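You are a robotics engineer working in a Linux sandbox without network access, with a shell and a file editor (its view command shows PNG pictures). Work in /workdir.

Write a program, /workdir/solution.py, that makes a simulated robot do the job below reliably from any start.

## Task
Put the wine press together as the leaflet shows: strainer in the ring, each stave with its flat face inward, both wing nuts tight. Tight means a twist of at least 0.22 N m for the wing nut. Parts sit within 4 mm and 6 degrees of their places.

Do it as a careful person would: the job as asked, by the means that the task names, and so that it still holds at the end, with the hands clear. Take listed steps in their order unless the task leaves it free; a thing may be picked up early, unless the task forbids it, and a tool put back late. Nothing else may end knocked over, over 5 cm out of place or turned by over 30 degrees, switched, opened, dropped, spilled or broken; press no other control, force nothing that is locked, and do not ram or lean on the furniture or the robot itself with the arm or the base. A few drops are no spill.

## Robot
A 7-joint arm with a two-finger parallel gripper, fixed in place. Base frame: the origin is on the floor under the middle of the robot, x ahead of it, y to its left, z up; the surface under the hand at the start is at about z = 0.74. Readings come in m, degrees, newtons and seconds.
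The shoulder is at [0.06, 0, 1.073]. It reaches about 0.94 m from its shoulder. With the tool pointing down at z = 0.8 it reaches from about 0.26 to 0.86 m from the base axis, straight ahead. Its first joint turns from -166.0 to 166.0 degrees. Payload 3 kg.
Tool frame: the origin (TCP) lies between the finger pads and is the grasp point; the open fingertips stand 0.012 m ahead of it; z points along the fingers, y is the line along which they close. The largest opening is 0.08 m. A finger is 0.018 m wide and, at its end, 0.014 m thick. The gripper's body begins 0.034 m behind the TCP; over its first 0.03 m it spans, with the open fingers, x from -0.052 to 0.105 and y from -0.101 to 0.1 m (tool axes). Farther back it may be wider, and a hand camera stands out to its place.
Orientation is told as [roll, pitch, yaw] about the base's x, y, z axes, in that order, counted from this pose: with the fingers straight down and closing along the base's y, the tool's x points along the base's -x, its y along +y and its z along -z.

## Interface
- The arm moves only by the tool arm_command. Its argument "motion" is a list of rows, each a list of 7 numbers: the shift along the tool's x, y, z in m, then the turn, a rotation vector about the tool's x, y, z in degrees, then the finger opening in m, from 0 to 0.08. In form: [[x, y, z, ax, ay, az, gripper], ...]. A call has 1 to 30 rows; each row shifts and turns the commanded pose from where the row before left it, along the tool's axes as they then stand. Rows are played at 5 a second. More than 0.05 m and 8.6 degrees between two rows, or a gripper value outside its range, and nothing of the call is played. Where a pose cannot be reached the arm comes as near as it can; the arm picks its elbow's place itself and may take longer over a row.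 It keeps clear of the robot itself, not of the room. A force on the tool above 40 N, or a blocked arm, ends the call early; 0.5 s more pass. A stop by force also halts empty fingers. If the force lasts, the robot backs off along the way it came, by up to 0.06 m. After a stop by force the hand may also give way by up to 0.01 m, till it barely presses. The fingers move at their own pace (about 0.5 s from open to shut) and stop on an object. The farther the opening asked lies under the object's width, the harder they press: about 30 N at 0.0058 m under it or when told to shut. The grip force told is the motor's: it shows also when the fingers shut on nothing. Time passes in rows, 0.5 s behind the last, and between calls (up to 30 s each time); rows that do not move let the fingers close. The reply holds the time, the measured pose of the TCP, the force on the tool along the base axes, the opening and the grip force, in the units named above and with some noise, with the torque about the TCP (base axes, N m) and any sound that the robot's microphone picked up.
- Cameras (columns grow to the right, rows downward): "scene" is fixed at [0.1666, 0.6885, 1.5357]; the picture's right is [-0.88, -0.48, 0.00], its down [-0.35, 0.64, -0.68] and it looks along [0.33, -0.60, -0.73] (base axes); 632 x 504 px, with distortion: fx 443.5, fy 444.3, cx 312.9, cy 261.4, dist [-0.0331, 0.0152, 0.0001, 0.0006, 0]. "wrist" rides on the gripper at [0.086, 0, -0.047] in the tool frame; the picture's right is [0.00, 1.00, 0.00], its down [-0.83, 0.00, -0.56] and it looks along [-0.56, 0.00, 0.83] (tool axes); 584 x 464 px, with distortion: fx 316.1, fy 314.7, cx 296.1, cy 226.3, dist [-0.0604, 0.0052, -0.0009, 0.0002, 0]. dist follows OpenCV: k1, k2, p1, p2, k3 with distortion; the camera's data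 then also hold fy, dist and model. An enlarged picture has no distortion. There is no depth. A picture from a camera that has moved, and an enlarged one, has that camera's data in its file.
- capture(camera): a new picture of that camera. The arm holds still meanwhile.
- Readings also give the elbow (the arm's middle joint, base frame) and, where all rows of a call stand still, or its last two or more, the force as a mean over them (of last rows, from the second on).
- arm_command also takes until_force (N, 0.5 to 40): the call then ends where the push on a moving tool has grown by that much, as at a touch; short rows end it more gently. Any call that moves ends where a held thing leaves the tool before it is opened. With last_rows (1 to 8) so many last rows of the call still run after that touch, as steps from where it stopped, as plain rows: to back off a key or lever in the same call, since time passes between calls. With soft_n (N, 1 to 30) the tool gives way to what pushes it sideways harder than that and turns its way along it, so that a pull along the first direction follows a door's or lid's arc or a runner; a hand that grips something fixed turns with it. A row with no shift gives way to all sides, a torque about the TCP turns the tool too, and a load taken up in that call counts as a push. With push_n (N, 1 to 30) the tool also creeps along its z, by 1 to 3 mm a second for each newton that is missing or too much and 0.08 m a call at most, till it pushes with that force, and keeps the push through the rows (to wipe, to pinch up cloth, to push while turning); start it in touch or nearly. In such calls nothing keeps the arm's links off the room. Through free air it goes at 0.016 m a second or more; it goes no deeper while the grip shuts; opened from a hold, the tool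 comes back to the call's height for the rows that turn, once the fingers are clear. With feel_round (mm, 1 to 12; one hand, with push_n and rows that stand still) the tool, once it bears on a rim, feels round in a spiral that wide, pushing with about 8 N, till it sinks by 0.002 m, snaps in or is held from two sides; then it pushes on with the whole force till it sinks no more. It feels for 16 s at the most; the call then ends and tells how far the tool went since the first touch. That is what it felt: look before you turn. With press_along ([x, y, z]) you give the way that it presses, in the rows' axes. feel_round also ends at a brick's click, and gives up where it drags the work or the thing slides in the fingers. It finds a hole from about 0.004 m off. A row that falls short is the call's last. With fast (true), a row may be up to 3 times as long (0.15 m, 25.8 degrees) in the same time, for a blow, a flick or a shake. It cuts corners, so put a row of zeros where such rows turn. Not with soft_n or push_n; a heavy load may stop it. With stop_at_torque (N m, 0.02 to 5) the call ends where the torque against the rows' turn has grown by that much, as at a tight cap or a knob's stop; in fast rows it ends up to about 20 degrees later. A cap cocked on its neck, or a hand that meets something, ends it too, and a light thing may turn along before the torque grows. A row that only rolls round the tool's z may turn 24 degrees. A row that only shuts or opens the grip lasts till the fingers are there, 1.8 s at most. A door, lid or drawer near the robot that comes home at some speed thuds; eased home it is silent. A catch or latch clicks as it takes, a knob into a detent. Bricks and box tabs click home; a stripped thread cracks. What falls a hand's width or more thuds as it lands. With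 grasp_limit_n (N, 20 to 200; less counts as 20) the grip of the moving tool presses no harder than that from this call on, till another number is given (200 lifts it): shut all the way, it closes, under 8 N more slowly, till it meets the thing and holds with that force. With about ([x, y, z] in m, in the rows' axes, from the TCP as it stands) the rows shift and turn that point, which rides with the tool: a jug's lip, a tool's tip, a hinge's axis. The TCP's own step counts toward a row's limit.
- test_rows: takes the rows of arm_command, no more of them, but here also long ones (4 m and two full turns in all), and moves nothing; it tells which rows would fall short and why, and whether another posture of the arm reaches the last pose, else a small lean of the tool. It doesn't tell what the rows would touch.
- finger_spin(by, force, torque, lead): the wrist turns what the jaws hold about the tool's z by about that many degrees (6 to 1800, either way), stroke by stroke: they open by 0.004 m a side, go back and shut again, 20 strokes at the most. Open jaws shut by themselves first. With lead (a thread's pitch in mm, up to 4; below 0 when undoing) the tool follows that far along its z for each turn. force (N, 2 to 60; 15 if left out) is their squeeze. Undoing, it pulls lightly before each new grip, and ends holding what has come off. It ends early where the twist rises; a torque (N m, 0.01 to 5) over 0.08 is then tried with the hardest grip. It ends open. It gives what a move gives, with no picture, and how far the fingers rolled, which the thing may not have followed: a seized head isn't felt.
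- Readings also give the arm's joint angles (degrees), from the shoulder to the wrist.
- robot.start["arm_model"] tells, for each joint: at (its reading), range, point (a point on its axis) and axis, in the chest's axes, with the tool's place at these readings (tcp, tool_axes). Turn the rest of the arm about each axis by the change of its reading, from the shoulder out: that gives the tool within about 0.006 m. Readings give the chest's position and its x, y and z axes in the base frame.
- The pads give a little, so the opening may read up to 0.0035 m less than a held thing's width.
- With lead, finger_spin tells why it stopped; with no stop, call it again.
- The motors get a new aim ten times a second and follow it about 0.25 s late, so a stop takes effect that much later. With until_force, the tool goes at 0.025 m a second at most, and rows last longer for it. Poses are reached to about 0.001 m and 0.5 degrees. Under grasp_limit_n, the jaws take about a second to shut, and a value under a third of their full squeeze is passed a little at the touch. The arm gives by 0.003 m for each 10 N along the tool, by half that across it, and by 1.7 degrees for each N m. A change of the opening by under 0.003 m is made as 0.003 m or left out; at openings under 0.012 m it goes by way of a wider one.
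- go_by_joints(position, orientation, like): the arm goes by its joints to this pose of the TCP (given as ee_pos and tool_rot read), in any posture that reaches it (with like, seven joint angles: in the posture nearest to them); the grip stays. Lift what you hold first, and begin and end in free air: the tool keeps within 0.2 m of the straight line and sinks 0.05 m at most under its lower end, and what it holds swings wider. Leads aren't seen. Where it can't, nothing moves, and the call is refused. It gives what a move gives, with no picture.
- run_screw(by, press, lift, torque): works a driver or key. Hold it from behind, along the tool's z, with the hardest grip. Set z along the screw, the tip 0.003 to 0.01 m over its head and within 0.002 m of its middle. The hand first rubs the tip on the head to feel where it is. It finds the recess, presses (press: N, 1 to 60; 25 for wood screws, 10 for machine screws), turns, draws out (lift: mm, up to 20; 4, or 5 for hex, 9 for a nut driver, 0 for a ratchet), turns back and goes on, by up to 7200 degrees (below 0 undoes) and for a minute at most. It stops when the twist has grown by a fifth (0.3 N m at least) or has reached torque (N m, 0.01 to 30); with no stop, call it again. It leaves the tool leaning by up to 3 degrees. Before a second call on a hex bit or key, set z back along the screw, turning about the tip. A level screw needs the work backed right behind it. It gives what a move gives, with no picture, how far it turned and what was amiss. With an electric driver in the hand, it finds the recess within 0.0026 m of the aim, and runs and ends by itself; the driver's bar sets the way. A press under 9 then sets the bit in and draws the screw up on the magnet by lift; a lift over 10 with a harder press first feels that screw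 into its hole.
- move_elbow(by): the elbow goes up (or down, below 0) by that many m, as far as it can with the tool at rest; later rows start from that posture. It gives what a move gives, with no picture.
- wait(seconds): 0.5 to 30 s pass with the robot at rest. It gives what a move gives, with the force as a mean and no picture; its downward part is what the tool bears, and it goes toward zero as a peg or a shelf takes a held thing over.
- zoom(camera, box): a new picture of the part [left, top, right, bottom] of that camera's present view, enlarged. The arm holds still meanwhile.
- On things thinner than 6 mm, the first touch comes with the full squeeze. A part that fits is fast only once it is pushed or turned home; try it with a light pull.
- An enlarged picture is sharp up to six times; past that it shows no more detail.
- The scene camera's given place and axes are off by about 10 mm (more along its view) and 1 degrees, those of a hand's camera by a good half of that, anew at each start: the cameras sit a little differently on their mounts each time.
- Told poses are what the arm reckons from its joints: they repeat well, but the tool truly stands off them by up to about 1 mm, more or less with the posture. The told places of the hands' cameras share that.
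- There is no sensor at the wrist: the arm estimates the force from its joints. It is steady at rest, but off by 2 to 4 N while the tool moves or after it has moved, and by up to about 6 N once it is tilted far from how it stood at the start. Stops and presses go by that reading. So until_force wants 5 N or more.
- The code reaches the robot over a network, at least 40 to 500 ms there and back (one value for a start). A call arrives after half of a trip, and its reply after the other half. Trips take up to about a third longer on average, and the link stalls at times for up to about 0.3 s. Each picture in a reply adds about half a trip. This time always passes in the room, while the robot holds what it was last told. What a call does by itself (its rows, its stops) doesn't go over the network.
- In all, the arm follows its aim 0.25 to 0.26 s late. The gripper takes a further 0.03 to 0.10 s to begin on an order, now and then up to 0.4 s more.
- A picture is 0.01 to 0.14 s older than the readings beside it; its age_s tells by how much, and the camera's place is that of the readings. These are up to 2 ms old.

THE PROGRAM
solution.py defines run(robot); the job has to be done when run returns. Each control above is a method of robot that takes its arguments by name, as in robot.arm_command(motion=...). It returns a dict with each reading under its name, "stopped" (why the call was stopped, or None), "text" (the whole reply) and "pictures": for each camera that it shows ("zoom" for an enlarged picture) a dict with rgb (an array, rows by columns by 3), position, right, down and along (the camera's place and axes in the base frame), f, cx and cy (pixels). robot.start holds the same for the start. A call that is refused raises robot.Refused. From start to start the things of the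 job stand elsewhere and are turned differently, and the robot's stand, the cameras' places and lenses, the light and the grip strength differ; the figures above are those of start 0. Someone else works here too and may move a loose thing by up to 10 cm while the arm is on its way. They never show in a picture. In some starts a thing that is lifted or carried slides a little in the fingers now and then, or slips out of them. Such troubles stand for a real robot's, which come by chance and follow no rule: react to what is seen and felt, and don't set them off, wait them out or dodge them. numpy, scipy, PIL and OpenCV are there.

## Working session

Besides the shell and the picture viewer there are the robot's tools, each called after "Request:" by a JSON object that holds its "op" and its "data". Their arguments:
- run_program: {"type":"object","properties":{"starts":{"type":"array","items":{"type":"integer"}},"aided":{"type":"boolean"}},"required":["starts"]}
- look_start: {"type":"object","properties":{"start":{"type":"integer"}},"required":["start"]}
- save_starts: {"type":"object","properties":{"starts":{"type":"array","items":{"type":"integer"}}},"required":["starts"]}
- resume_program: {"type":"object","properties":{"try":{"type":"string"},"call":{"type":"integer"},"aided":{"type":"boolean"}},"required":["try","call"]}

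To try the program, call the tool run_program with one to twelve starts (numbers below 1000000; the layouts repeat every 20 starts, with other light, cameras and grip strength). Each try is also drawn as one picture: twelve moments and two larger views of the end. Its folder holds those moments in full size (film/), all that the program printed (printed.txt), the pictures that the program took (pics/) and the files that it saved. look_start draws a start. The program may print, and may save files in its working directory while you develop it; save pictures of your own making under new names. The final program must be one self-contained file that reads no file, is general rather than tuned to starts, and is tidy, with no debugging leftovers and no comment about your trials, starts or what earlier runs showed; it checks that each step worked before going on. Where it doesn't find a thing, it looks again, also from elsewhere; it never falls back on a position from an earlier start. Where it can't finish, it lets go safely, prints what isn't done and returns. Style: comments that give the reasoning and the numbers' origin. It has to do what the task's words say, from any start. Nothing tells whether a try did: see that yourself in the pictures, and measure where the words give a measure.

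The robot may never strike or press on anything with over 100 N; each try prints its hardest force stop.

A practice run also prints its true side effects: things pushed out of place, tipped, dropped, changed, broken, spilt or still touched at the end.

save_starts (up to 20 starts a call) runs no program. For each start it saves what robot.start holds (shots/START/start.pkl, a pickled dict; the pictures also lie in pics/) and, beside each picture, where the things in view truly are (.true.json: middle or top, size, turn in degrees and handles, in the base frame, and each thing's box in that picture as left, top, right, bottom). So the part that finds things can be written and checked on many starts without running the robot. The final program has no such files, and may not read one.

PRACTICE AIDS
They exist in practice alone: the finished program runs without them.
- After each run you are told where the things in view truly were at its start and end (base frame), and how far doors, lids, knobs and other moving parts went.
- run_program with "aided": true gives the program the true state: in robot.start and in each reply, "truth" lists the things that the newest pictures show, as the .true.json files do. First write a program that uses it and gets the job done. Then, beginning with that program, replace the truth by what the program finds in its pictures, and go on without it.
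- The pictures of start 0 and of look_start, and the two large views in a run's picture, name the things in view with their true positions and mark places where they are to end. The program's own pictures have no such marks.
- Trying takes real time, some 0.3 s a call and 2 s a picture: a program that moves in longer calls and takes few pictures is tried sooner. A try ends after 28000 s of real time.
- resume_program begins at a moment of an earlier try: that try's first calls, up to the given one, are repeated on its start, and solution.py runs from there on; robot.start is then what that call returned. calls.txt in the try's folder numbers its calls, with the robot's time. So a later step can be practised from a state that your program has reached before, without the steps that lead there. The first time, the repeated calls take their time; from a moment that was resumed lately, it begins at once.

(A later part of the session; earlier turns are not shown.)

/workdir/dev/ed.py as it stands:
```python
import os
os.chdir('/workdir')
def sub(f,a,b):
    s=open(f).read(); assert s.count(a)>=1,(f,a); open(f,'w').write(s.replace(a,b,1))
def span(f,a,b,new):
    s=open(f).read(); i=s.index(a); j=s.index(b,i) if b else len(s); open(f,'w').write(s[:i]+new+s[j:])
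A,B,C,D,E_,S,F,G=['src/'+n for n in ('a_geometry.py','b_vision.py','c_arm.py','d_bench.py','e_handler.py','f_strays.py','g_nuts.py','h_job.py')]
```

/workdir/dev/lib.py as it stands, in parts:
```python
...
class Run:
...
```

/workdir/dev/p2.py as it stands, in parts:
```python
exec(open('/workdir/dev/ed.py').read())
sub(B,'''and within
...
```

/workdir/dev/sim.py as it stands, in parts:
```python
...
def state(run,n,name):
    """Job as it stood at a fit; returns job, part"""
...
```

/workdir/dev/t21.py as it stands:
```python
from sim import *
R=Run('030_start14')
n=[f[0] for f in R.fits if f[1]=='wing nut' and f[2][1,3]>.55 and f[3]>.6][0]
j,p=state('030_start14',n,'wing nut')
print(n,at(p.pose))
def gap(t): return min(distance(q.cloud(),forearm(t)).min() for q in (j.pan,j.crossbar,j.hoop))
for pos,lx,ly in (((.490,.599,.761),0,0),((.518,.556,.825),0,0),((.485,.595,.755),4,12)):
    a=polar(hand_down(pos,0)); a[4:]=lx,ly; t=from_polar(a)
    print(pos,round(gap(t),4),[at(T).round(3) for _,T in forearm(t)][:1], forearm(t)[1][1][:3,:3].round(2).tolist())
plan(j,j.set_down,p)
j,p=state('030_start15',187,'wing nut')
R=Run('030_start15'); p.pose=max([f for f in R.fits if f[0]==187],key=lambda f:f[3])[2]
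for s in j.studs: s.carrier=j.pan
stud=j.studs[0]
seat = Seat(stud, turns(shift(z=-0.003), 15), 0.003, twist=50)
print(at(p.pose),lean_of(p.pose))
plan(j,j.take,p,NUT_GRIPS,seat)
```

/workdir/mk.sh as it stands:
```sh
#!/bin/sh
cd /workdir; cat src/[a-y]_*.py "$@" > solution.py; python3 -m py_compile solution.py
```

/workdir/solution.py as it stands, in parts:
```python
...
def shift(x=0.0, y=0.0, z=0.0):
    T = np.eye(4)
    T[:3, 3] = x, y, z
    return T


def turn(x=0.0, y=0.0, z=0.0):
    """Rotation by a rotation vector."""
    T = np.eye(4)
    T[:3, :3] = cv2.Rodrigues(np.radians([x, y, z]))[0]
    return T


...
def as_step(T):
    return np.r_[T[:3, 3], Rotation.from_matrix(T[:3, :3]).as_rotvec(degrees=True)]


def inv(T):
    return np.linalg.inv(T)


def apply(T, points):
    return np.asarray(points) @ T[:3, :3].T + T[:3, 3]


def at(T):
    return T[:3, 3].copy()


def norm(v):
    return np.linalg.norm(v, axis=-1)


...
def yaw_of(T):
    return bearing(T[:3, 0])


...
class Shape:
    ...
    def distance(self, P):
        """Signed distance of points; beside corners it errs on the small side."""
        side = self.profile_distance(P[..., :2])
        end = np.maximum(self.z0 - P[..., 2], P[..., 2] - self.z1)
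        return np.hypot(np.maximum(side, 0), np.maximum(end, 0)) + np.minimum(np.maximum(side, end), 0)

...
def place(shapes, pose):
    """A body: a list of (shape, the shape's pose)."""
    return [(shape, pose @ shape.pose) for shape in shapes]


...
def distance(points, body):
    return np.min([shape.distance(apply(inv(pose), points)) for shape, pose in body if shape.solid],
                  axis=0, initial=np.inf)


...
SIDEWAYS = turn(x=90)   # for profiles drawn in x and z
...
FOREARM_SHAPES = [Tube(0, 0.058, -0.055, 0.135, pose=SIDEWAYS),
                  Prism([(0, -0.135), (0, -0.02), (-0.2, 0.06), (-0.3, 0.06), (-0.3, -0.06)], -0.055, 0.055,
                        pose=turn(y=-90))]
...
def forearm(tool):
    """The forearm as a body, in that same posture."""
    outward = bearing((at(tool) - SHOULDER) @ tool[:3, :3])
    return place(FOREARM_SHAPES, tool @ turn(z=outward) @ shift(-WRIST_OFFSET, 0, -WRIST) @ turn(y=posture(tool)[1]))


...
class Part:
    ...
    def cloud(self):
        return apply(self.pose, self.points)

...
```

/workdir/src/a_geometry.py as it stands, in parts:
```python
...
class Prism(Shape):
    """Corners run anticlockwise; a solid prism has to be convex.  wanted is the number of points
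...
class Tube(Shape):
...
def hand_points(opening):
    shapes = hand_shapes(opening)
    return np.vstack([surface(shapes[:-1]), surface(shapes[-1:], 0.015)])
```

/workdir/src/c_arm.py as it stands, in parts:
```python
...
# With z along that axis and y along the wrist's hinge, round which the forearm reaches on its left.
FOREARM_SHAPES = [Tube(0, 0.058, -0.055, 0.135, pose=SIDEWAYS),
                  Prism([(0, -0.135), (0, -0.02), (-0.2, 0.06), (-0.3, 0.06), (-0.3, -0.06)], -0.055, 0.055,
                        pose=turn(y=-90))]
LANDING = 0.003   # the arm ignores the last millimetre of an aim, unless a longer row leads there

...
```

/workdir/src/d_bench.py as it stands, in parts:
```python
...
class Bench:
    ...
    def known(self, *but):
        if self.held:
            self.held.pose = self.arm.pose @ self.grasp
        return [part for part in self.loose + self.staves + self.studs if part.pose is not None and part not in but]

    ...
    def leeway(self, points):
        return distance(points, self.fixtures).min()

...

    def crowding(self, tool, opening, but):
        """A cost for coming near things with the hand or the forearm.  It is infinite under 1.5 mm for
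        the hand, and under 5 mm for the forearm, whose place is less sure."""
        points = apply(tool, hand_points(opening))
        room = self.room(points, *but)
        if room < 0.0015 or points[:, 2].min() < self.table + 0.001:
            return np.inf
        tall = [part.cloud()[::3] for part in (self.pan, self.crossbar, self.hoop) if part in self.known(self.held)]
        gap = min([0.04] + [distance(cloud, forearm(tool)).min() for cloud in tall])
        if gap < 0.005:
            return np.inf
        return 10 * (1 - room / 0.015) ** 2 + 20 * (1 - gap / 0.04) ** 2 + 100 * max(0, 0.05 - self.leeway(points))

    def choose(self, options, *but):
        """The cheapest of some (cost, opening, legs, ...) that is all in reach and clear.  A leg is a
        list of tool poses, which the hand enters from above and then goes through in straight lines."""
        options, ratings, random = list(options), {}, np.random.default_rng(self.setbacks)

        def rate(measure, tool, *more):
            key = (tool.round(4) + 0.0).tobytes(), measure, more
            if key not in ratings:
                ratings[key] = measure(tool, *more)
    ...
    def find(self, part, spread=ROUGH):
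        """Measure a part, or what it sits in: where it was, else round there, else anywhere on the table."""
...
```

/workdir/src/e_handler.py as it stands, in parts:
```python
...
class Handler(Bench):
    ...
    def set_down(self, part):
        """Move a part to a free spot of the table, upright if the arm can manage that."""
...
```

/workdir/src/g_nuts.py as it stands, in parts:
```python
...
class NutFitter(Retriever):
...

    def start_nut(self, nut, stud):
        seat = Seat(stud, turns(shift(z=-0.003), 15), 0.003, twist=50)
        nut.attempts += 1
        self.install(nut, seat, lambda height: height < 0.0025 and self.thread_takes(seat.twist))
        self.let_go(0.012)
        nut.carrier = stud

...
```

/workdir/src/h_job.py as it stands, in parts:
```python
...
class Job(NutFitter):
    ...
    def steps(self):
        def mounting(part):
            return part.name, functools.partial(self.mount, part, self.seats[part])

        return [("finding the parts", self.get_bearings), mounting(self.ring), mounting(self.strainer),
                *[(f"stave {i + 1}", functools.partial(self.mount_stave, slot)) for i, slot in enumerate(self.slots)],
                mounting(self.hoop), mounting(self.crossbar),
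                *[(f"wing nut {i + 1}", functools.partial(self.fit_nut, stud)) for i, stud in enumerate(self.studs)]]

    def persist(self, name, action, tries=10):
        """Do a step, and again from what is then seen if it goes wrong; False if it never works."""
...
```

```bash
cd /workdir && sed -n 745,895p runs/030_start14/log.txt | grep -v " fit " | cut -c1-260; grep -n "blocked" runs/030_start14/calls.txt | cut -c1-400; head -5 runs/030_start14/calls.txt | cut -c1-300
```

```text
1074.2 find wing nut 4s 
1074.2 find wing nut 4s 
1074.2   choose 15.5s cost 100 open 0.058 [[0.72, 163.99, 0.07, 0.24], [0.51, -77.39, -0.0, -0.0], [0.51, -78.0, 29.34, 6.24]]
1096.9 review  1s True
1101.7   STOP 4 {} | p [0.5184 0.5564 0.8252] pol [163.  -0.   0.] F [1.9, 0.6, -1.1] T [-0.1, 0.28, 0.12] w 0.0576 stopped in row 2: the arm was blocked; the command
1101.7 !! take the arm did not get to its aim (stopped in row 2: the arm was blocked; the commanded pose is now the measured one)
1101.7 !! set_down the arm did not get to its aim (stopped in row 2: the arm was blocked; the commanded pose is now the measured one)
1104.2 recover  3s 
1104.2 ===== wing nut 2 1
1104.2   choose 0.2s cost 0 open 0.058 [[0.73, 86.57, -33.94, 2.04]]
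1110.5 identify wing nut 5s False
1110.5 identify wing nut 5s False
1110.5 identify wing nut 5s False
1110.5   choose 0.6s cost 15 open 0.058 [[0.53, 0.07, -0.0, 4.0]]
1116.5   choose 1.5s cost 0 open 0.058 [[0.66, 86.19, -33.93, 2.26]]
1125.1 identify wing nut 6s False
1125.1 identify wing nut 6s False
1125.1 identify wing nut 6s False
1125.1   choose 0.3s cost 0 open 0.058 [[0.75, 86.67, -33.94, 1.97]]
1128.4 identify wing nut 4s True
1128.4 identify wing nut 4s True
1128.4 identify wing nut 4s True
1128.4 find wing nut 21s 
1128.4 find wing nut 21s 
1128.4   choose 15.1s cost 100 open 0.058 [[0.73, -18.96, -0.21, -0.61], [0.51, 102.61, 0.0, 0.0], [0.51, -78.0, 29.34, 6.24]]
1146.4 review  1s True
1153.0   feel False left [ 0.5 -0.9 -1.3] | p [0.484  0.5966 0.8348] pol [-19.  -0.  -1.] F [1.4, 1.3, -0.3] T [-0.23, 0.22, 0.22] w 0.0576 
1161.2   feel True left [-4.3 -2.9 -8.1] | p [0.4901 0.5988 0.7612] pol [-19.  -1.  -1.] F [1.6, 1.9, 0.3] T [-0.16, 0.23, 0.12] w 0.0576 stopped in row 3: the arm was blocked (forearm on 
1161.2 !! take the hand met something on its way to the wing nut
1161.2 !! set_down the hand met something on its way to the wing nut
1163.5 recover  6s 
1163.5 ===== wing nut 2 2
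1163.5   choose 0.2s cost 0 open 0.058 [[0.74, -86.62, 33.94, 2.0]]
1169.8 identify wing nut 6s True
1169.8 identify wing nut 6s True
1169.8 identify wing nut 6s True
1169.8 find wing nut 6s 
1169.8 find wing nut 6s 
1169.8   choose 14.0s cost 100 open 0.058 [[0.73, -18.59, -0.05, -0.14], [0.51, 102.61, 0.0, 0.0], [0.51, -78.0, 29.34, 6.24]]
1186.5 review  1s True
1191.8   feel False left [ 0.2 -0.1 -0.1] | p [0.4849 0.5965 0.8337] pol [-19.  -0.  -1.] F [0.6, 1.0, -0.3] T [-0.17, 0.14, 0.1] w 0.0576 
1200.1   feel True left [-2.5 -4.5 -8.3] | p [0.488  0.6002 0.7617] pol [-19.  -0.  -2.] F [0.9, 0.4, -2.3] T [-0.13, 0.15, 0.11] w 0.0576 stopped in row 4: the arm was blocked (forearm on 
1200.1 !! take the hand met something on its way to the wing nut
1200.1 !! set_down the hand met something on its way to the wing nut
1202.6 recover  6s 
1202.6 ===== wing nut 2 3
1202.6   choose 0.2s cost 0 open 0.058 [[0.74, 86.62, -33.94, 2.0]]
1209.9 identify wing nut 7s True
1209.9 identify wing nut 7s True
1209.9 identify wing nut 7s True
1209.9 find wing nut 7s 
1209.9 find wing nut 7s 
1209.9   choose 15.2s cost 100 open 0.058 [[0.73, -18.83, 3.7, 10.84], [0.51, 102.81, -11.7, -2.66], [0.51, -78.0, 29.34, 6.24]]
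1228.3 review  1s True
1238.7   feel False left [-0.3  0.3 -0. ] | p [0.4848 0.5951 0.7546] pol [-20.   4.  12.] F [1.2, 0.2, -1.2] T [-0.07, 0.25, 0.07] w 0.0576 
1241.3   grip 0.0 29.6 | p [0.4849 0.595  0.7546] pol [-20.   4.  12.] F [1.2, 0.2, -0.9] T [-0.05, 0.25, 0.06] w 0.044 
1242.7 take wing nut 30s 
1242.7   choose 0.7s cost 100 open 0.050 [[0.51, -48.55, 9.02, 7.97], [0.51, 132.0, -22.29, -20.07]]
1248.2 !! choose no pose of the hand is both in reach and clear
1248.2 !! bring no pose of the hand is both in reach and clear
1248.2 !! set_in no pose of the hand is both in reach and clear
1248.2 !! set_down no pose of the hand is both in reach and clear
1 1.1 s test_rows
2 3.5 s arm_command
3 4.5 s arm_command
4 4.7 s capture
5 4.9 s test_rows
```

```bash
cd /workdir && grep -E " (1099|1100|1101|1159|1160|1161|1236|1237|1238)\.[0-9] s" runs/030_start14/calls.txt; cat > dev/e10.py <<'EOF'
def run(robot):
    s=robot.start
    print({k:v for k,v in s.items() if k not in('pictures','text')})
    print(s['text'])
EOF
cp solution.py /tmp/sol_keep.py; cat dev/e10.py > solution.py; python3 -c "
import pickle;s=pickle.load(open('/workdir/shots/14/start.pkl','rb'));print(s['arm_model'])"
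```

```text
864 1100.7 s arm_command
865 1101.7 s arm_command
898 1160.0 s arm_command
899 1161.2 s arm_command
938 1236.0 s arm_command
939 1238.7 s arm_command
{'at': [-5.8, -24.49, -1.07, 136.92, -0.48, 67.57, -6.58], 'range': [[-164.0, 164.0], [-99.0, 99.0], [-164.0, 164.0], [6.0, 174.0], [-164.0, 164.0], [-33.0, 179.0], [-209.0, 119.0]], 'point': [[0.06, 0.0, 0.0], [0.06, 0.0, 0.0], [-0.0703, 0.0132, 0.2876], [0.0042, 0.0041, 0.3218], [0.388, -0.0409, 0.2515], [0.388, -0.0409, 0.2515], [0.4754, -0.051, 0.1445]], 'axis': [[0.0, 0.0, 1.0], [0.101, 0.9949, 0.0], [-0.4125, 0.0419, 0.91], [0.118, 0.993, 0.0078], [0.9182, -0.1061, -0.3816], [0.1148, 0.9934, 0.0], [0.0, 0.0, -1.0]], 'slides': [False, False, False, False, False, False, False], 'tcp': [0.4754, -0.051, 0.0445], 'tool_axes': [[-1.0, 0.0003, 0.0], [0.0003, 1.0, 0.0], [0.0, 0.0, -1.0]]}
```

Request:
{"op": "resume_program", "data": {"try": "030_start14", "call": 865}}

```text
start 14: the program ran to its end; ended at 1102 s after 0 calls; force stops 0; side effects: none; picture: runs/031_start14/film.png
truly, at the start (base frame, m): press pan middle [0.437, 0.409, 0.838], turned -57.0 degrees; stave ring middle [0.155, 0.496, 0.75], turned -56.0 degrees; round strainer middle [0.599, 0.143, 0.756], turned 165.0 degrees; oak stave middle [0.626, 0.318, 0.798], turned -140.0 degrees; oak stave middle [0.663, 0.275, 0.798], turned -140.0 degrees; oak stave middle [0.699, 0.232, 0.798], turned -140.0 degrees; oak stave middle [0.735, 0.19, 0.798], turned -140.0 degrees; oak stave middle [0.666, 0.352, 0.798], turned -140.0 degrees; oak stave middle [0.702, 0.309, 0.798], turned -140.0 degrees; oak stave middle [0.738, 0.266, 0.798], turned -140.0 degrees; oak stave middle [0.775, 0.223, 0.798], turned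 -140.0 degrees; oak stave middle [0.706, 0.385, 0.798], turned -140.0 degrees; oak stave middle [0.742, 0.342, 0.798], turned -140.0 degrees; oak stave middle [0.778, 0.3, 0.798], turned -140.0 degrees; oak stave middle [0.814, 0.257, 0.798], turned -140.0 degrees; basket hoop middle [0.015, 0.635, 0.749], turned 95.0 degrees
truly, at the end (base frame, m): press pan middle [0.437, 0.409, 0.838], turned -57.0 degrees; stave ring middle [0.448, 0.415, 0.795], turned -87.0 degrees; round strainer middle [0.447, 0.416, 0.801], turned -162.0 degrees; oak stave middle [0.48, 0.366, 0.842], turned -57.0 degrees; oak stave middle [0.451, 0.357, 0.842], turned -87.0 degrees; oak stave middle [0.422, 0.363, 0.842], turned -117.0 degrees; oak stave middle [0.399, 0.383, 0.842], turned -147.0 degrees; oak stave middle [0.39, 0.412, 0.842], turned -177.0 degrees; oak stave middle [0.396, 0.442, 0.842], turned 153.0 degrees; oak stave middle [0.416, 0.464, 0.842], turned 123.0 degrees; oak stave middle [0.445, 0.474, 0.842], turned 93.0 degrees; oak stave middle [0.474, 0.468, 0.842], turned 63.0 degrees; oak stave middle [0.497, 0.448, 0.842], turned 33.0 degrees; oak stave middle [0.507, 0.419, 0.842], turned 4.0 degrees; oak stave middle [0.5, 0.389, 0.842], turned -27.0 degrees; basket hoop middle [0.448, 0.415, 0.887], turned 69.0 degrees
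{'stopped': 'stopped in row 2: the arm was blocked; the commanded pose is now the measured one', 'time': 1101.7, 'ee_pos': [0.518, 0.5559, 0.825], 'tool_rot': [0.1, -0.2, -146.1], 'contact_force': [1.9, 0.6, -1.1], 'ft_torque': [-0.1, 0.28, 0.12], 'gripper_width': 0.0576, 'finger_force': 0.1, 'joint angles': [41.7, 48.6, 11.2, 83.2, -11.0, 49.5, -157.5], 'elbow': [0.266, 0.205, 1.2211], "joints allow a turn about the tool's z of": [310.0, -60.0], 'the forearm leant on something, up to 14 N': '', 'chest position': [0.0, -0.0001, 1.0729], 'chest axes': [[1.0, 0.0, 0.0], [0.0, 1.0, 0.0], [0.0, 0.0, 1.0]], 'stops so far': 1, 'stopped in row 2': 'the arm was blocked; the commanded pose is now the measured one', 'arm_model': {'at': [-5.8, -24.49, -1.07, 136.92, -0.48, 67.57, -6.58], 'range': [[-164.0, 164.0], [-99.0, 99.0], [-164.0, 164.0], [6.0, 174.0], [-164.0, 164.0], [-33.0, 179.0], [-209.0, 119.0]], 'point': [[0.06, 0.0, 0.0], [0.06, 0.0, 0.0], [-0.0703, 0.0132, 0.2876], [0.0042, 0.0041, 0.3218], [0.388, -0.0409, 0.2515], [0.388, -0.0409, 0.2515], [0.4754, -0.051, 0.1445]], 'axis': [[0.0, 0.0, 1.0], [0.101, 0.9949, 0.0], [-0.4125, 0.0419, 0.91], [0.118, 0.993, 0.0078], [0.9182, -0.1061, -0.3816], [0.1148, 0.9934, 0.0], [0.0, 0.0, -1.0]], 'slides': [False, False, False, False, False, False, False], 'tcp': [0.4754, -0.051, 0.0445], 'tool_axes': [[-1.0, 0.0003, 0.0], [0.0003, 1.0, 0.0], [0.0, 0.0, -1.0]]}}
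time: 1101.7
ee_pos: [0.518, 0.5559, 0.825]
tool_rot: [0.1, -0.2, -146.1]
contact_force: [1.9, 0.6, -1.1]
ft_torque: [-0.1, 0.28, 0.12]
gripper_width: 0.0576
finger_force: 0.1
joint angles: [41.7, 48.6, 11.2, 83.2, -11.0, 49.5, -157.5]
elbow: [0.266, 0.205, 1.2211]
joints allow a turn about the tool's z of: [310.0, -60.0]
the forearm leant on something, up to 14 N
chest position: [0.0, -0.0001, 1.0729]
chest axes: [[1.0, 0.0, 0.0], [0.0, 1.0, 0.0], [0.0, 0.0, 1.0]]
stops so far: 1
stopped in row 2: the arm was blocked; the commanded pose is now the measured one
```

Request:
{"op": "resume_program", "data": {"try": "030_start14", "call": 899}}

```text
start 14: the program ran to its end; ended at 1161 s after 0 calls; force stops 0; side effects: press head is still touched; picture: runs/032_start14/film.png
truly, at the start (base frame, m): press pan middle [0.437, 0.409, 0.838], turned -57.0 degrees; stave ring middle [0.155, 0.496, 0.75], turned -56.0 degrees; round strainer middle [0.599, 0.143, 0.756], turned 165.0 degrees; oak stave middle [0.626, 0.318, 0.798], turned -140.0 degrees; oak stave middle [0.663, 0.275, 0.798], turned -140.0 degrees; oak stave middle [0.699, 0.232, 0.798], turned -140.0 degrees; oak stave middle [0.735, 0.19, 0.798], turned -140.0 degrees; oak stave middle [0.666, 0.352, 0.798], turned -140.0 degrees; oak stave middle [0.702, 0.309, 0.798], turned -140.0 degrees; oak stave middle [0.738, 0.266, 0.798], turned -140.0 degrees; oak stave middle [0.775, 0.223, 0.798], turned -140.0 degrees; oak stave middle [0.706, 0.385, 0.798], turned -140.0 degrees; oak stave middle [0.742, 0.342, 0.798], turned -140.0 degrees; oak stave middle [0.778, 0.3, 0.798], turned -140.0 degrees; oak stave middle [0.814, 0.257, 0.798], turned -140.0 degrees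; basket hoop middle [0.015, 0.635, 0.749], turned 95.0 degrees
truly, at the end (base frame, m): press pan middle [0.436, 0.409, 0.838], turned -56.0 degrees; stave ring middle [0.447, 0.416, 0.795], turned -86.0 degrees; round strainer middle [0.446, 0.416, 0.801], turned -161.0 degrees; oak stave middle [0.451, 0.357, 0.842], turned -86.0 degrees; oak stave middle [0.421, 0.363, 0.842], turned -116.0 degrees; oak stave middle [0.398, 0.383, 0.842], turned -146.0 degrees; oak stave middle [0.389, 0.411, 0.842], turned -176.0 degrees; oak stave middle [0.394, 0.441, 0.842], turned 154.0 degrees; oak stave middle [0.414, 0.464, 0.842], turned 124.0 degrees; oak stave middle [0.442, 0.474, 0.842], turned 94.0 degrees; basket hoop middle [0.447, 0.415, 0.887], turned 70.0 degrees; press crossbar middle [0.445, 0.416, 0.943], turned -56.0 degrees; wing nut middle [0.49, 0.598, 0.749], turned -54.0 degrees; leaflet middle [0.468, 0.851, 0.873], turned -44.0 degrees; stave rack middle [0.723, 0.289, 0.75], turned -50.0 degrees
{'stopped': 'stopped in row 3: the arm was blocked (forearm on something outside); the commanded pose is now the measured one', 'time': 1161.2, 'ee_pos': [0.4895, 0.5983, 0.7609], 'tool_rot': [-0.1, -1.6, 35.5], 'contact_force': [1.6, 1.9, 0.3], 'ft_torque': [-0.16, 0.23, 0.12], 'gripper_width': 0.0576, 'finger_force': 0.1, 'joint angles': [59.9, 57.6, -7.1, 76.9, 7.7, 44.5, 15.1], 'elbow': [0.225, 0.264, 1.1731], "joints allow a turn about the tool's z of": [120.0, -250.0], 'the forearm leant on something, up to 46 N': '', 'chest position': [-0.0001, -0.0002, 1.0729], 'chest axes': [[1.0, 0.0, 0.0], [0.0, 1.0, 0.0001], [0.0, -0.0001, 1.0]], 'hardest press of base, trunk or arm so far': '45 N', 'stops so far': 2, 'stopped in row 3': 'the arm was blocked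 (forearm on something outside); the commanded pose is now the measured one', 'arm_model': {'at': [-5.8, -24.49, -1.07, 136.92, -0.48, 67.57, -6.58], 'range': [[-164.0, 164.0], [-99.0, 99.0], [-164.0, 164.0], [6.0, 174.0], [-164.0, 164.0], [-33.0, 179.0], [-209.0, 119.0]], 'point': [[0.06, 0.0, 0.0], [0.06, 0.0, 0.0], [-0.0703, 0.0132, 0.2876], [0.0042, 0.0041, 0.3218], [0.388, -0.0409, 0.2515], [0.388, -0.0409, 0.2515], [0.4754, -0.051, 0.1445]], 'axis': [[0.0, 0.0, 1.0], [0.101, 0.9949, 0.0], [-0.4125, 0.0419, 0.91], [0.118, 0.993, 0.0078], [0.9182, -0.1061, -0.3816], [0.1148, 0.9934, 0.0], [0.0, 0.0, -1.0]], 'slides': [False, False, False, False, False, False, False], 'tcp': [0.4754, -0.051, 0.0445], 'tool_axes': [[-1.0, 0.0003, 0.0], [0.0003, 1.0, 0.0], [0.0, 0.0, -1.0]]}}
time: 1161.2
ee_pos: [0.4895, 0.5983, 0.7609]
tool_rot: [-0.1, -1.6, 35.5]
contact_force: [1.6, 1.9, 0.3]
ft_torque: [-0.16, 0.23, 0.12]
gripper_width: 0.0576
finger_force: 0.1
joint angles: [59.9, 57.6, -7.1, 76.9, 7.7, 44.5, 15.1]
elbow: [0.225, 0.264, 1.1731]
joints allow a turn about the tool's z of: [120.0, -250.0]
the forearm leant on something, up to 46 N
chest position: [-0.0001, -0.0002, 1.0729]
chest axes: [[1.0, 0.0, 0.0], [0.0, 1.0, 0.0001], [0.0, -0.0001, 1.0]]
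hardest press of base, trunk or arm so far: 45 N
stops so far: 2
stopped in row 3: the arm was blocked (forearm on something outside); the commanded pose is now the measured one
```

Request:
{"op": "resume_program", "data": {"try": "030_start14", "call": 939}}

```text
start 14: the program ran to its end; ended at 1239 s after 0 calls; force stops 0; side effects: none; picture: runs/033_start14/film.png
truly, at the start (base frame, m): press pan middle [0.437, 0.409, 0.838], turned -57.0 degrees; stave ring middle [0.155, 0.496, 0.75], turned -56.0 degrees; round strainer middle [0.599, 0.143, 0.756], turned 165.0 degrees; oak stave middle [0.626, 0.318, 0.798], turned -140.0 degrees; oak stave middle [0.663, 0.275, 0.798], turned -140.0 degrees; oak stave middle [0.699, 0.232, 0.798], turned -140.0 degrees; oak stave middle [0.735, 0.19, 0.798], turned -140.0 degrees; oak stave middle [0.666, 0.352, 0.798], turned -140.0 degrees; oak stave middle [0.702, 0.309, 0.798], turned -140.0 degrees; oak stave middle [0.738, 0.266, 0.798], turned -140.0 degrees; oak stave middle [0.775, 0.223, 0.798], turned -140.0 degrees; oak stave middle [0.706, 0.385, 0.798], turned -140.0 degrees; oak stave middle [0.742, 0.342, 0.798], turned -140.0 degrees; oak stave middle [0.778, 0.3, 0.798], turned -140.0 degrees; oak stave middle [0.814, 0.257, 0.798], turned -140.0 degrees; basket hoop middle [0.015, 0.635, 0.749], turned 95.0 degrees
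truly, at the end (base frame, m): press pan middle [0.436, 0.409, 0.838], turned -56.0 degrees; stave ring middle [0.447, 0.416, 0.795], turned -86.0 degrees; round strainer middle [0.446, 0.416, 0.801], turned -161.0 degrees; oak stave middle [0.48, 0.367, 0.842], turned -56.0 degrees; oak stave middle [0.451, 0.357, 0.842], turned -86.0 degrees; oak stave middle [0.421, 0.363, 0.842], turned -116.0 degrees; oak stave middle [0.398, 0.383, 0.842], turned -146.0 degrees; oak stave middle [0.389, 0.411, 0.842], turned -176.0 degrees; oak stave middle [0.394, 0.441, 0.842], turned 154.0 degrees; oak stave middle [0.414, 0.464, 0.842], turned 124.0 degrees; oak stave middle [0.442, 0.474, 0.842], turned 94.0 degrees; oak stave middle [0.472, 0.468, 0.842], turned 64.0 degrees; basket hoop middle [0.447, 0.415, 0.887], turned 70.0 degrees; press crossbar middle [0.445, 0.416, 0.943], turned -56.0 degrees; wing nut middle [0.49, 0.598, 0.749], turned -54.0 degrees; leaflet middle [0.468, 0.851, 0.873], turned -44.0 degrees
{'stopped': None, 'time': 1238.7, 'ee_pos': [0.4843, 0.5945, 0.7543], 'tool_rot': [0.0, 12.5, 34.4], 'contact_force': [1.2, 0.2, -1.2], 'ft_torque': [-0.07, 0.25, 0.07], 'gripper_width': 0.0576, 'finger_force': 0.1, 'joint angles': [56.1, 66.7, -4.5, 57.6, 9.0, 67.9, 15.2], 'elbow': [0.245, 0.264, 1.1221], "joints allow a turn about the tool's z of": [110.0, -240.0], 'chest position': [0.0, -0.0001, 1.0729], 'chest axes': [[1.0, 0.0, 0.0], [0.0, 1.0, 0.0], [0.0, 0.0, 1.0]], 'hardest press of base, trunk or arm so far': '45 N', 'stops so far': 3, 'arm_model': {'at': [-5.8, -24.49, -1.07, 136.92, -0.48, 67.57, -6.58], 'range': [[-164.0, 164.0], [-99.0, 99.0], [-164.0, 164.0], [6.0, 174.0], [-164.0, 164.0], [-33.0, 179.0], [-209.0, 119.0]], 'point': [[0.06, 0.0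, 0.0], [0.06, 0.0, 0.0], [-0.0703, 0.0132, 0.2876], [0.0042, 0.0041, 0.3218], [0.388, -0.0409, 0.2515], [0.388, -0.0409, 0.2515], [0.4754, -0.051, 0.1445]], 'axis': [[0.0, 0.0, 1.0], [0.101, 0.9949, 0.0], [-0.4125, 0.0419, 0.91], [0.118, 0.993, 0.0078], [0.9182, -0.1061, -0.3816], [0.1148, 0.9934, 0.0], [0.0, 0.0, -1.0]], 'slides': [False, False, False, False, False, False, False], 'tcp': [0.4754, -0.051, 0.0445], 'tool_axes': [[-1.0, 0.0003, 0.0], [0.0003, 1.0, 0.0], [0.0, 0.0, -1.0]]}}
time: 1238.7
ee_pos: [0.4843, 0.5945, 0.7543]
tool_rot: [0.0, 12.5, 34.4]
contact_force: [1.2, 0.2, -1.2]
ft_torque: [-0.07, 0.25, 0.07]
gripper_width: 0.0576
finger_force: 0.1
joint angles: [56.1, 66.7, -4.5, 57.6, 9.0, 67.9, 15.2]
elbow: [0.245, 0.264, 1.1221]
joints allow a turn about the tool's z of: [110.0, -240.0]
chest position: [0.0, -0.0001, 1.0729]
chest axes: [[1.0, 0.0, 0.0], [0.0, 1.0, 0.0], [0.0, 0.0, 1.0]]
hardest press of base, trunk or arm so far: 45 N
stops so far: 3
```

```bash
cd /workdir && ./mk.sh && wc -l solution.py && cd dev && cat > t22.py <<'EOF'
from sim import *
M=pickle.load(open('/workdir/shots/14/start.pkl','rb'))['arm_model']
def fk(q):
    T=np.eye(4); out=[]
    for a,a0,p,ax in zip(q,M['at'],M['point'],M['axis']):
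        p=np.array(p)+[0,0,1.073]; ax=np.array(ax)/norm(np.array(ax))
        T=T@shift(*p)@turn(*(ax*(a-a0)))@shift(*-p); out.append(T)
    return out
def link5(q):
    T=fk(q)[4]; W=apply(T,np.array(M['point'][4])+[0,0,1.073]); z=T[:3,:3]@M['axis'][4]; y=-T[:3,:3]@M['axis'][5]
    z/=norm(z); y-=z*(y@z); y/=norm(y); F=np.eye(4); F[:3,:3]=np.c_[np.cross(y,z),y,z]; F[:3,3]=W; return F
def tool(q):
    T=fk(q)[6]; F=np.eye(4); F[:3,:3]=np.array(M['tool_axes']).T; F[:3,3]=np.array(M['tcp'])+[0,0,1.073]; return T@F
if __name__=='__main__':
    R=Run('030_start14')
    n=[f[0] for f in R.fits if f[1]=='wing nut' and f[2][1,3]>.55 and f[3]>.6][0]
    j,p=state('030_start14',n,'wing nut')
    print(at(j.crossbar.pose),yaw_of(j.crossbar.pose))
    for q,nm in (([41.7, 48.6, 11.2, 83.2, -11.0, 49.5, -157.5],'blocked'),([59.9, 57.6, -7.1, 76.9, 7.7, 44.5, 15.1],'blocked'),([56.1, 66.7, -4.5, 57.6, 9.0, 67.9, 15.2],'ok')):
        F=link5(q); t=tool(q); G=forearm(t)[0][1]@inv(SIDEWAYS)
        print(nm,at(t),'W',at(F),'model off',as_step(inv(F)@G).round(3))
        for nme,pt in (('handle+',[.065,0,.125]),('handle-',[-.065,0,.125]),('hub',[0,0,.126]),('bar+',[.118,0,.046]),('bar-',[-.118,0,.046]),('stud+',[.104,0,.056]),('stud-',[-.104,0,.056])):
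            print('   ',nme,apply(inv(F),apply(j.crossbar.pose,pt)).round(3))
        print('  gap true frame',min(distance(x.cloud(),place(FOREARM_SHAPES,F)).min() for x in(j.pan,j.crossbar)))
EOF
python3 t22.py
```

```text
2104 solution.py
[0.4474 0.4176 0.8806] 122.68424223675402
blocked [0.5177 0.5558 0.8248] W [0.4696 0.4831 1.0321] model off [ 0.    -0.009  0.    -4.446 -0.547  3.834]
    handle+ [-0.047 -0.042 -0.014]
    handle- [-0.081  0.077 -0.053]
    hub [-0.063  0.018 -0.034]
    bar+ [-0.093 -0.09   0.054]
    bar- [-0.155  0.126 -0.018]
    stud+ [-0.089 -0.077  0.043]
    stud- [-0.143  0.113 -0.02 ]
  gap true frame -0.011629687643933267
blocked [0.4887 0.5986 0.7606] W [0.4282 0.5274 0.9652] model off [ 0.     0.006  0.     2.744 -0.231 -2.805]
    handle+ [-0.008  0.023 -0.066]
    handle- [-0.037  0.147 -0.094]
    hub [-0.022  0.085 -0.081]
    bar+ [-0.053 -0.028  0.   ]
    bar- [-0.105  0.196 -0.051]
    stud+ [-0.049 -0.015 -0.01 ]
    stud- [-0.095  0.183 -0.055]
  gap true frame -0.0137988539924577
ok [0.4845 0.5943 0.7545] W [0.4663 0.5537 0.975 ] model off [ 0.     0.005  0.     3.248 -0.319 -1.33 ]
    handle+ [-0.029  0.01  -0.098]
    handle- [-0.044  0.135 -0.133]
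    hub [-0.035  0.073 -0.116]
    bar+ [-0.088 -0.036 -0.039]
    bar- [-0.115  0.19  -0.102]
    stud+ [-0.081 -0.023 -0.049]
    stud- [-0.105  0.176 -0.104]
  gap true frame -0.010346460355665742
```

```bash
cd /workdir && cat > /tmp/e2.py <<'EOF'
exec(open('/workdir/dev/ed.py').read())
span(C,"FOREARM_SHAPES = [","LANDING = 0.003",'''FOREARM_SHAPES = [Tube(0, 0.053, -0.055, 0.13, pose=SIDEWAYS),
                  Prism([(0, -0.13), (0, -0.045), (-0.24, 0.055), (-0.3, 0.055), (-0.3, -0.06)], -0.05, 0.05,
                        pose=turn(y=-90))]
''')
span(D,"    def crowding(","    def choose(",'''    def crowding(self, tool, opening, but):
        """A cost for coming near things; it is infinite if the hand has under 1.5 mm.  The forearm's
        place is less sure, since the elbow wanders, so it is kept 4 cm from the press where possible."""
        points = apply(tool, hand_points(opening))
        room = self.room(points, *but)
        if room < 0.0015 or points[:, 2].min() < self.table + 0.001:
            return np.inf
        press = [part for part in self.known(self.held) if part in (self.pan, self.hoop, self.crossbar)]
        gap = min([0.04] + [distance(part.cloud()[::3], forearm(tool)).min() for part in press])
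        if gap < 0.003:
            return np.inf
        return 10 * (1 - room / 0.015) ** 2 + 30 * (1 - gap / 0.04) ** 2 + 100 * max(0, 0.05 - self.leeway(points))

''')
sub(F,"    def start_nut(",'''    def lay_out(self, nut):
        """Move a nut to a free spot before the crossbar goes on, whose handle would keep the forearm
        from reaching behind the press.  If the nut cannot be got at yet, that is left for later."""
        if self.held is None:
            self.find(nut)
        try:
            self.set_down(nut)
        except Stuck:
            if self.held:
                raise

    def start_nut(''')
sub(G,'''                mounting(self.hoop), mounting(self.crossbar),
''','''                mounting(self.hoop),
                *[("laying out a wing nut", functools.partial(self.lay_out, nut)) for nut in self.nuts],
                mounting(self.crossbar),
''')
EOF
python3 /tmp/e2.py && ./mk.sh && cd dev && python3 t22.py | grep -v "^    " && python3 t21.py
```

```text
[0.4474 0.4176 0.8806] 122.68424223675402
blocked [0.5177 0.5558 0.8248] W [0.4696 0.4831 1.0321] model off [ 0.    -0.009  0.    -4.446 -0.547  3.834]
  gap true frame -0.006629687643933263
blocked [0.4887 0.5986 0.7606] W [0.4282 0.5274 0.9652] model off [ 0.     0.006  0.     2.744 -0.231 -2.805]
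  gap true frame -0.008798853992457695
ok [0.4845 0.5943 0.7545] W [0.4663 0.5537 0.975 ] model off [ 0.     0.005  0.     3.248 -0.319 -1.33 ]
  gap true frame 0.011240062160067042
215 [0.5346 0.5273 0.7501]
(0.49, 0.599, 0.761) -0.0038 [array([0.439, 0.528, 0.968])] [[0.43, 0.81, -0.4], [0.59, -0.58, -0.55], [-0.68, 0.0, -0.73]]
(0.518, 0.556, 0.825) -0.0044 [array([0.462, 0.488, 1.032])] [[0.48, 0.77, -0.42], [0.58, -0.64, -0.51], [-0.66, 0.0, -0.75]]
(0.485, 0.595, 0.755) 0.0007 [array([0.471, 0.552, 0.975])] [[0.47, 0.8, -0.38], [0.68, -0.6, -0.41], [-0.55, -0.06, -0.83]]
  stuck 18144 10.8
[0.3187 0.4151 0.7406] 0.0
  options 2496 1.8 s cost 15 open 0.058 [[0.49, 3.08, 0.0, -0.0], [0.79, 134.39, 0.0, 0.0]]
```

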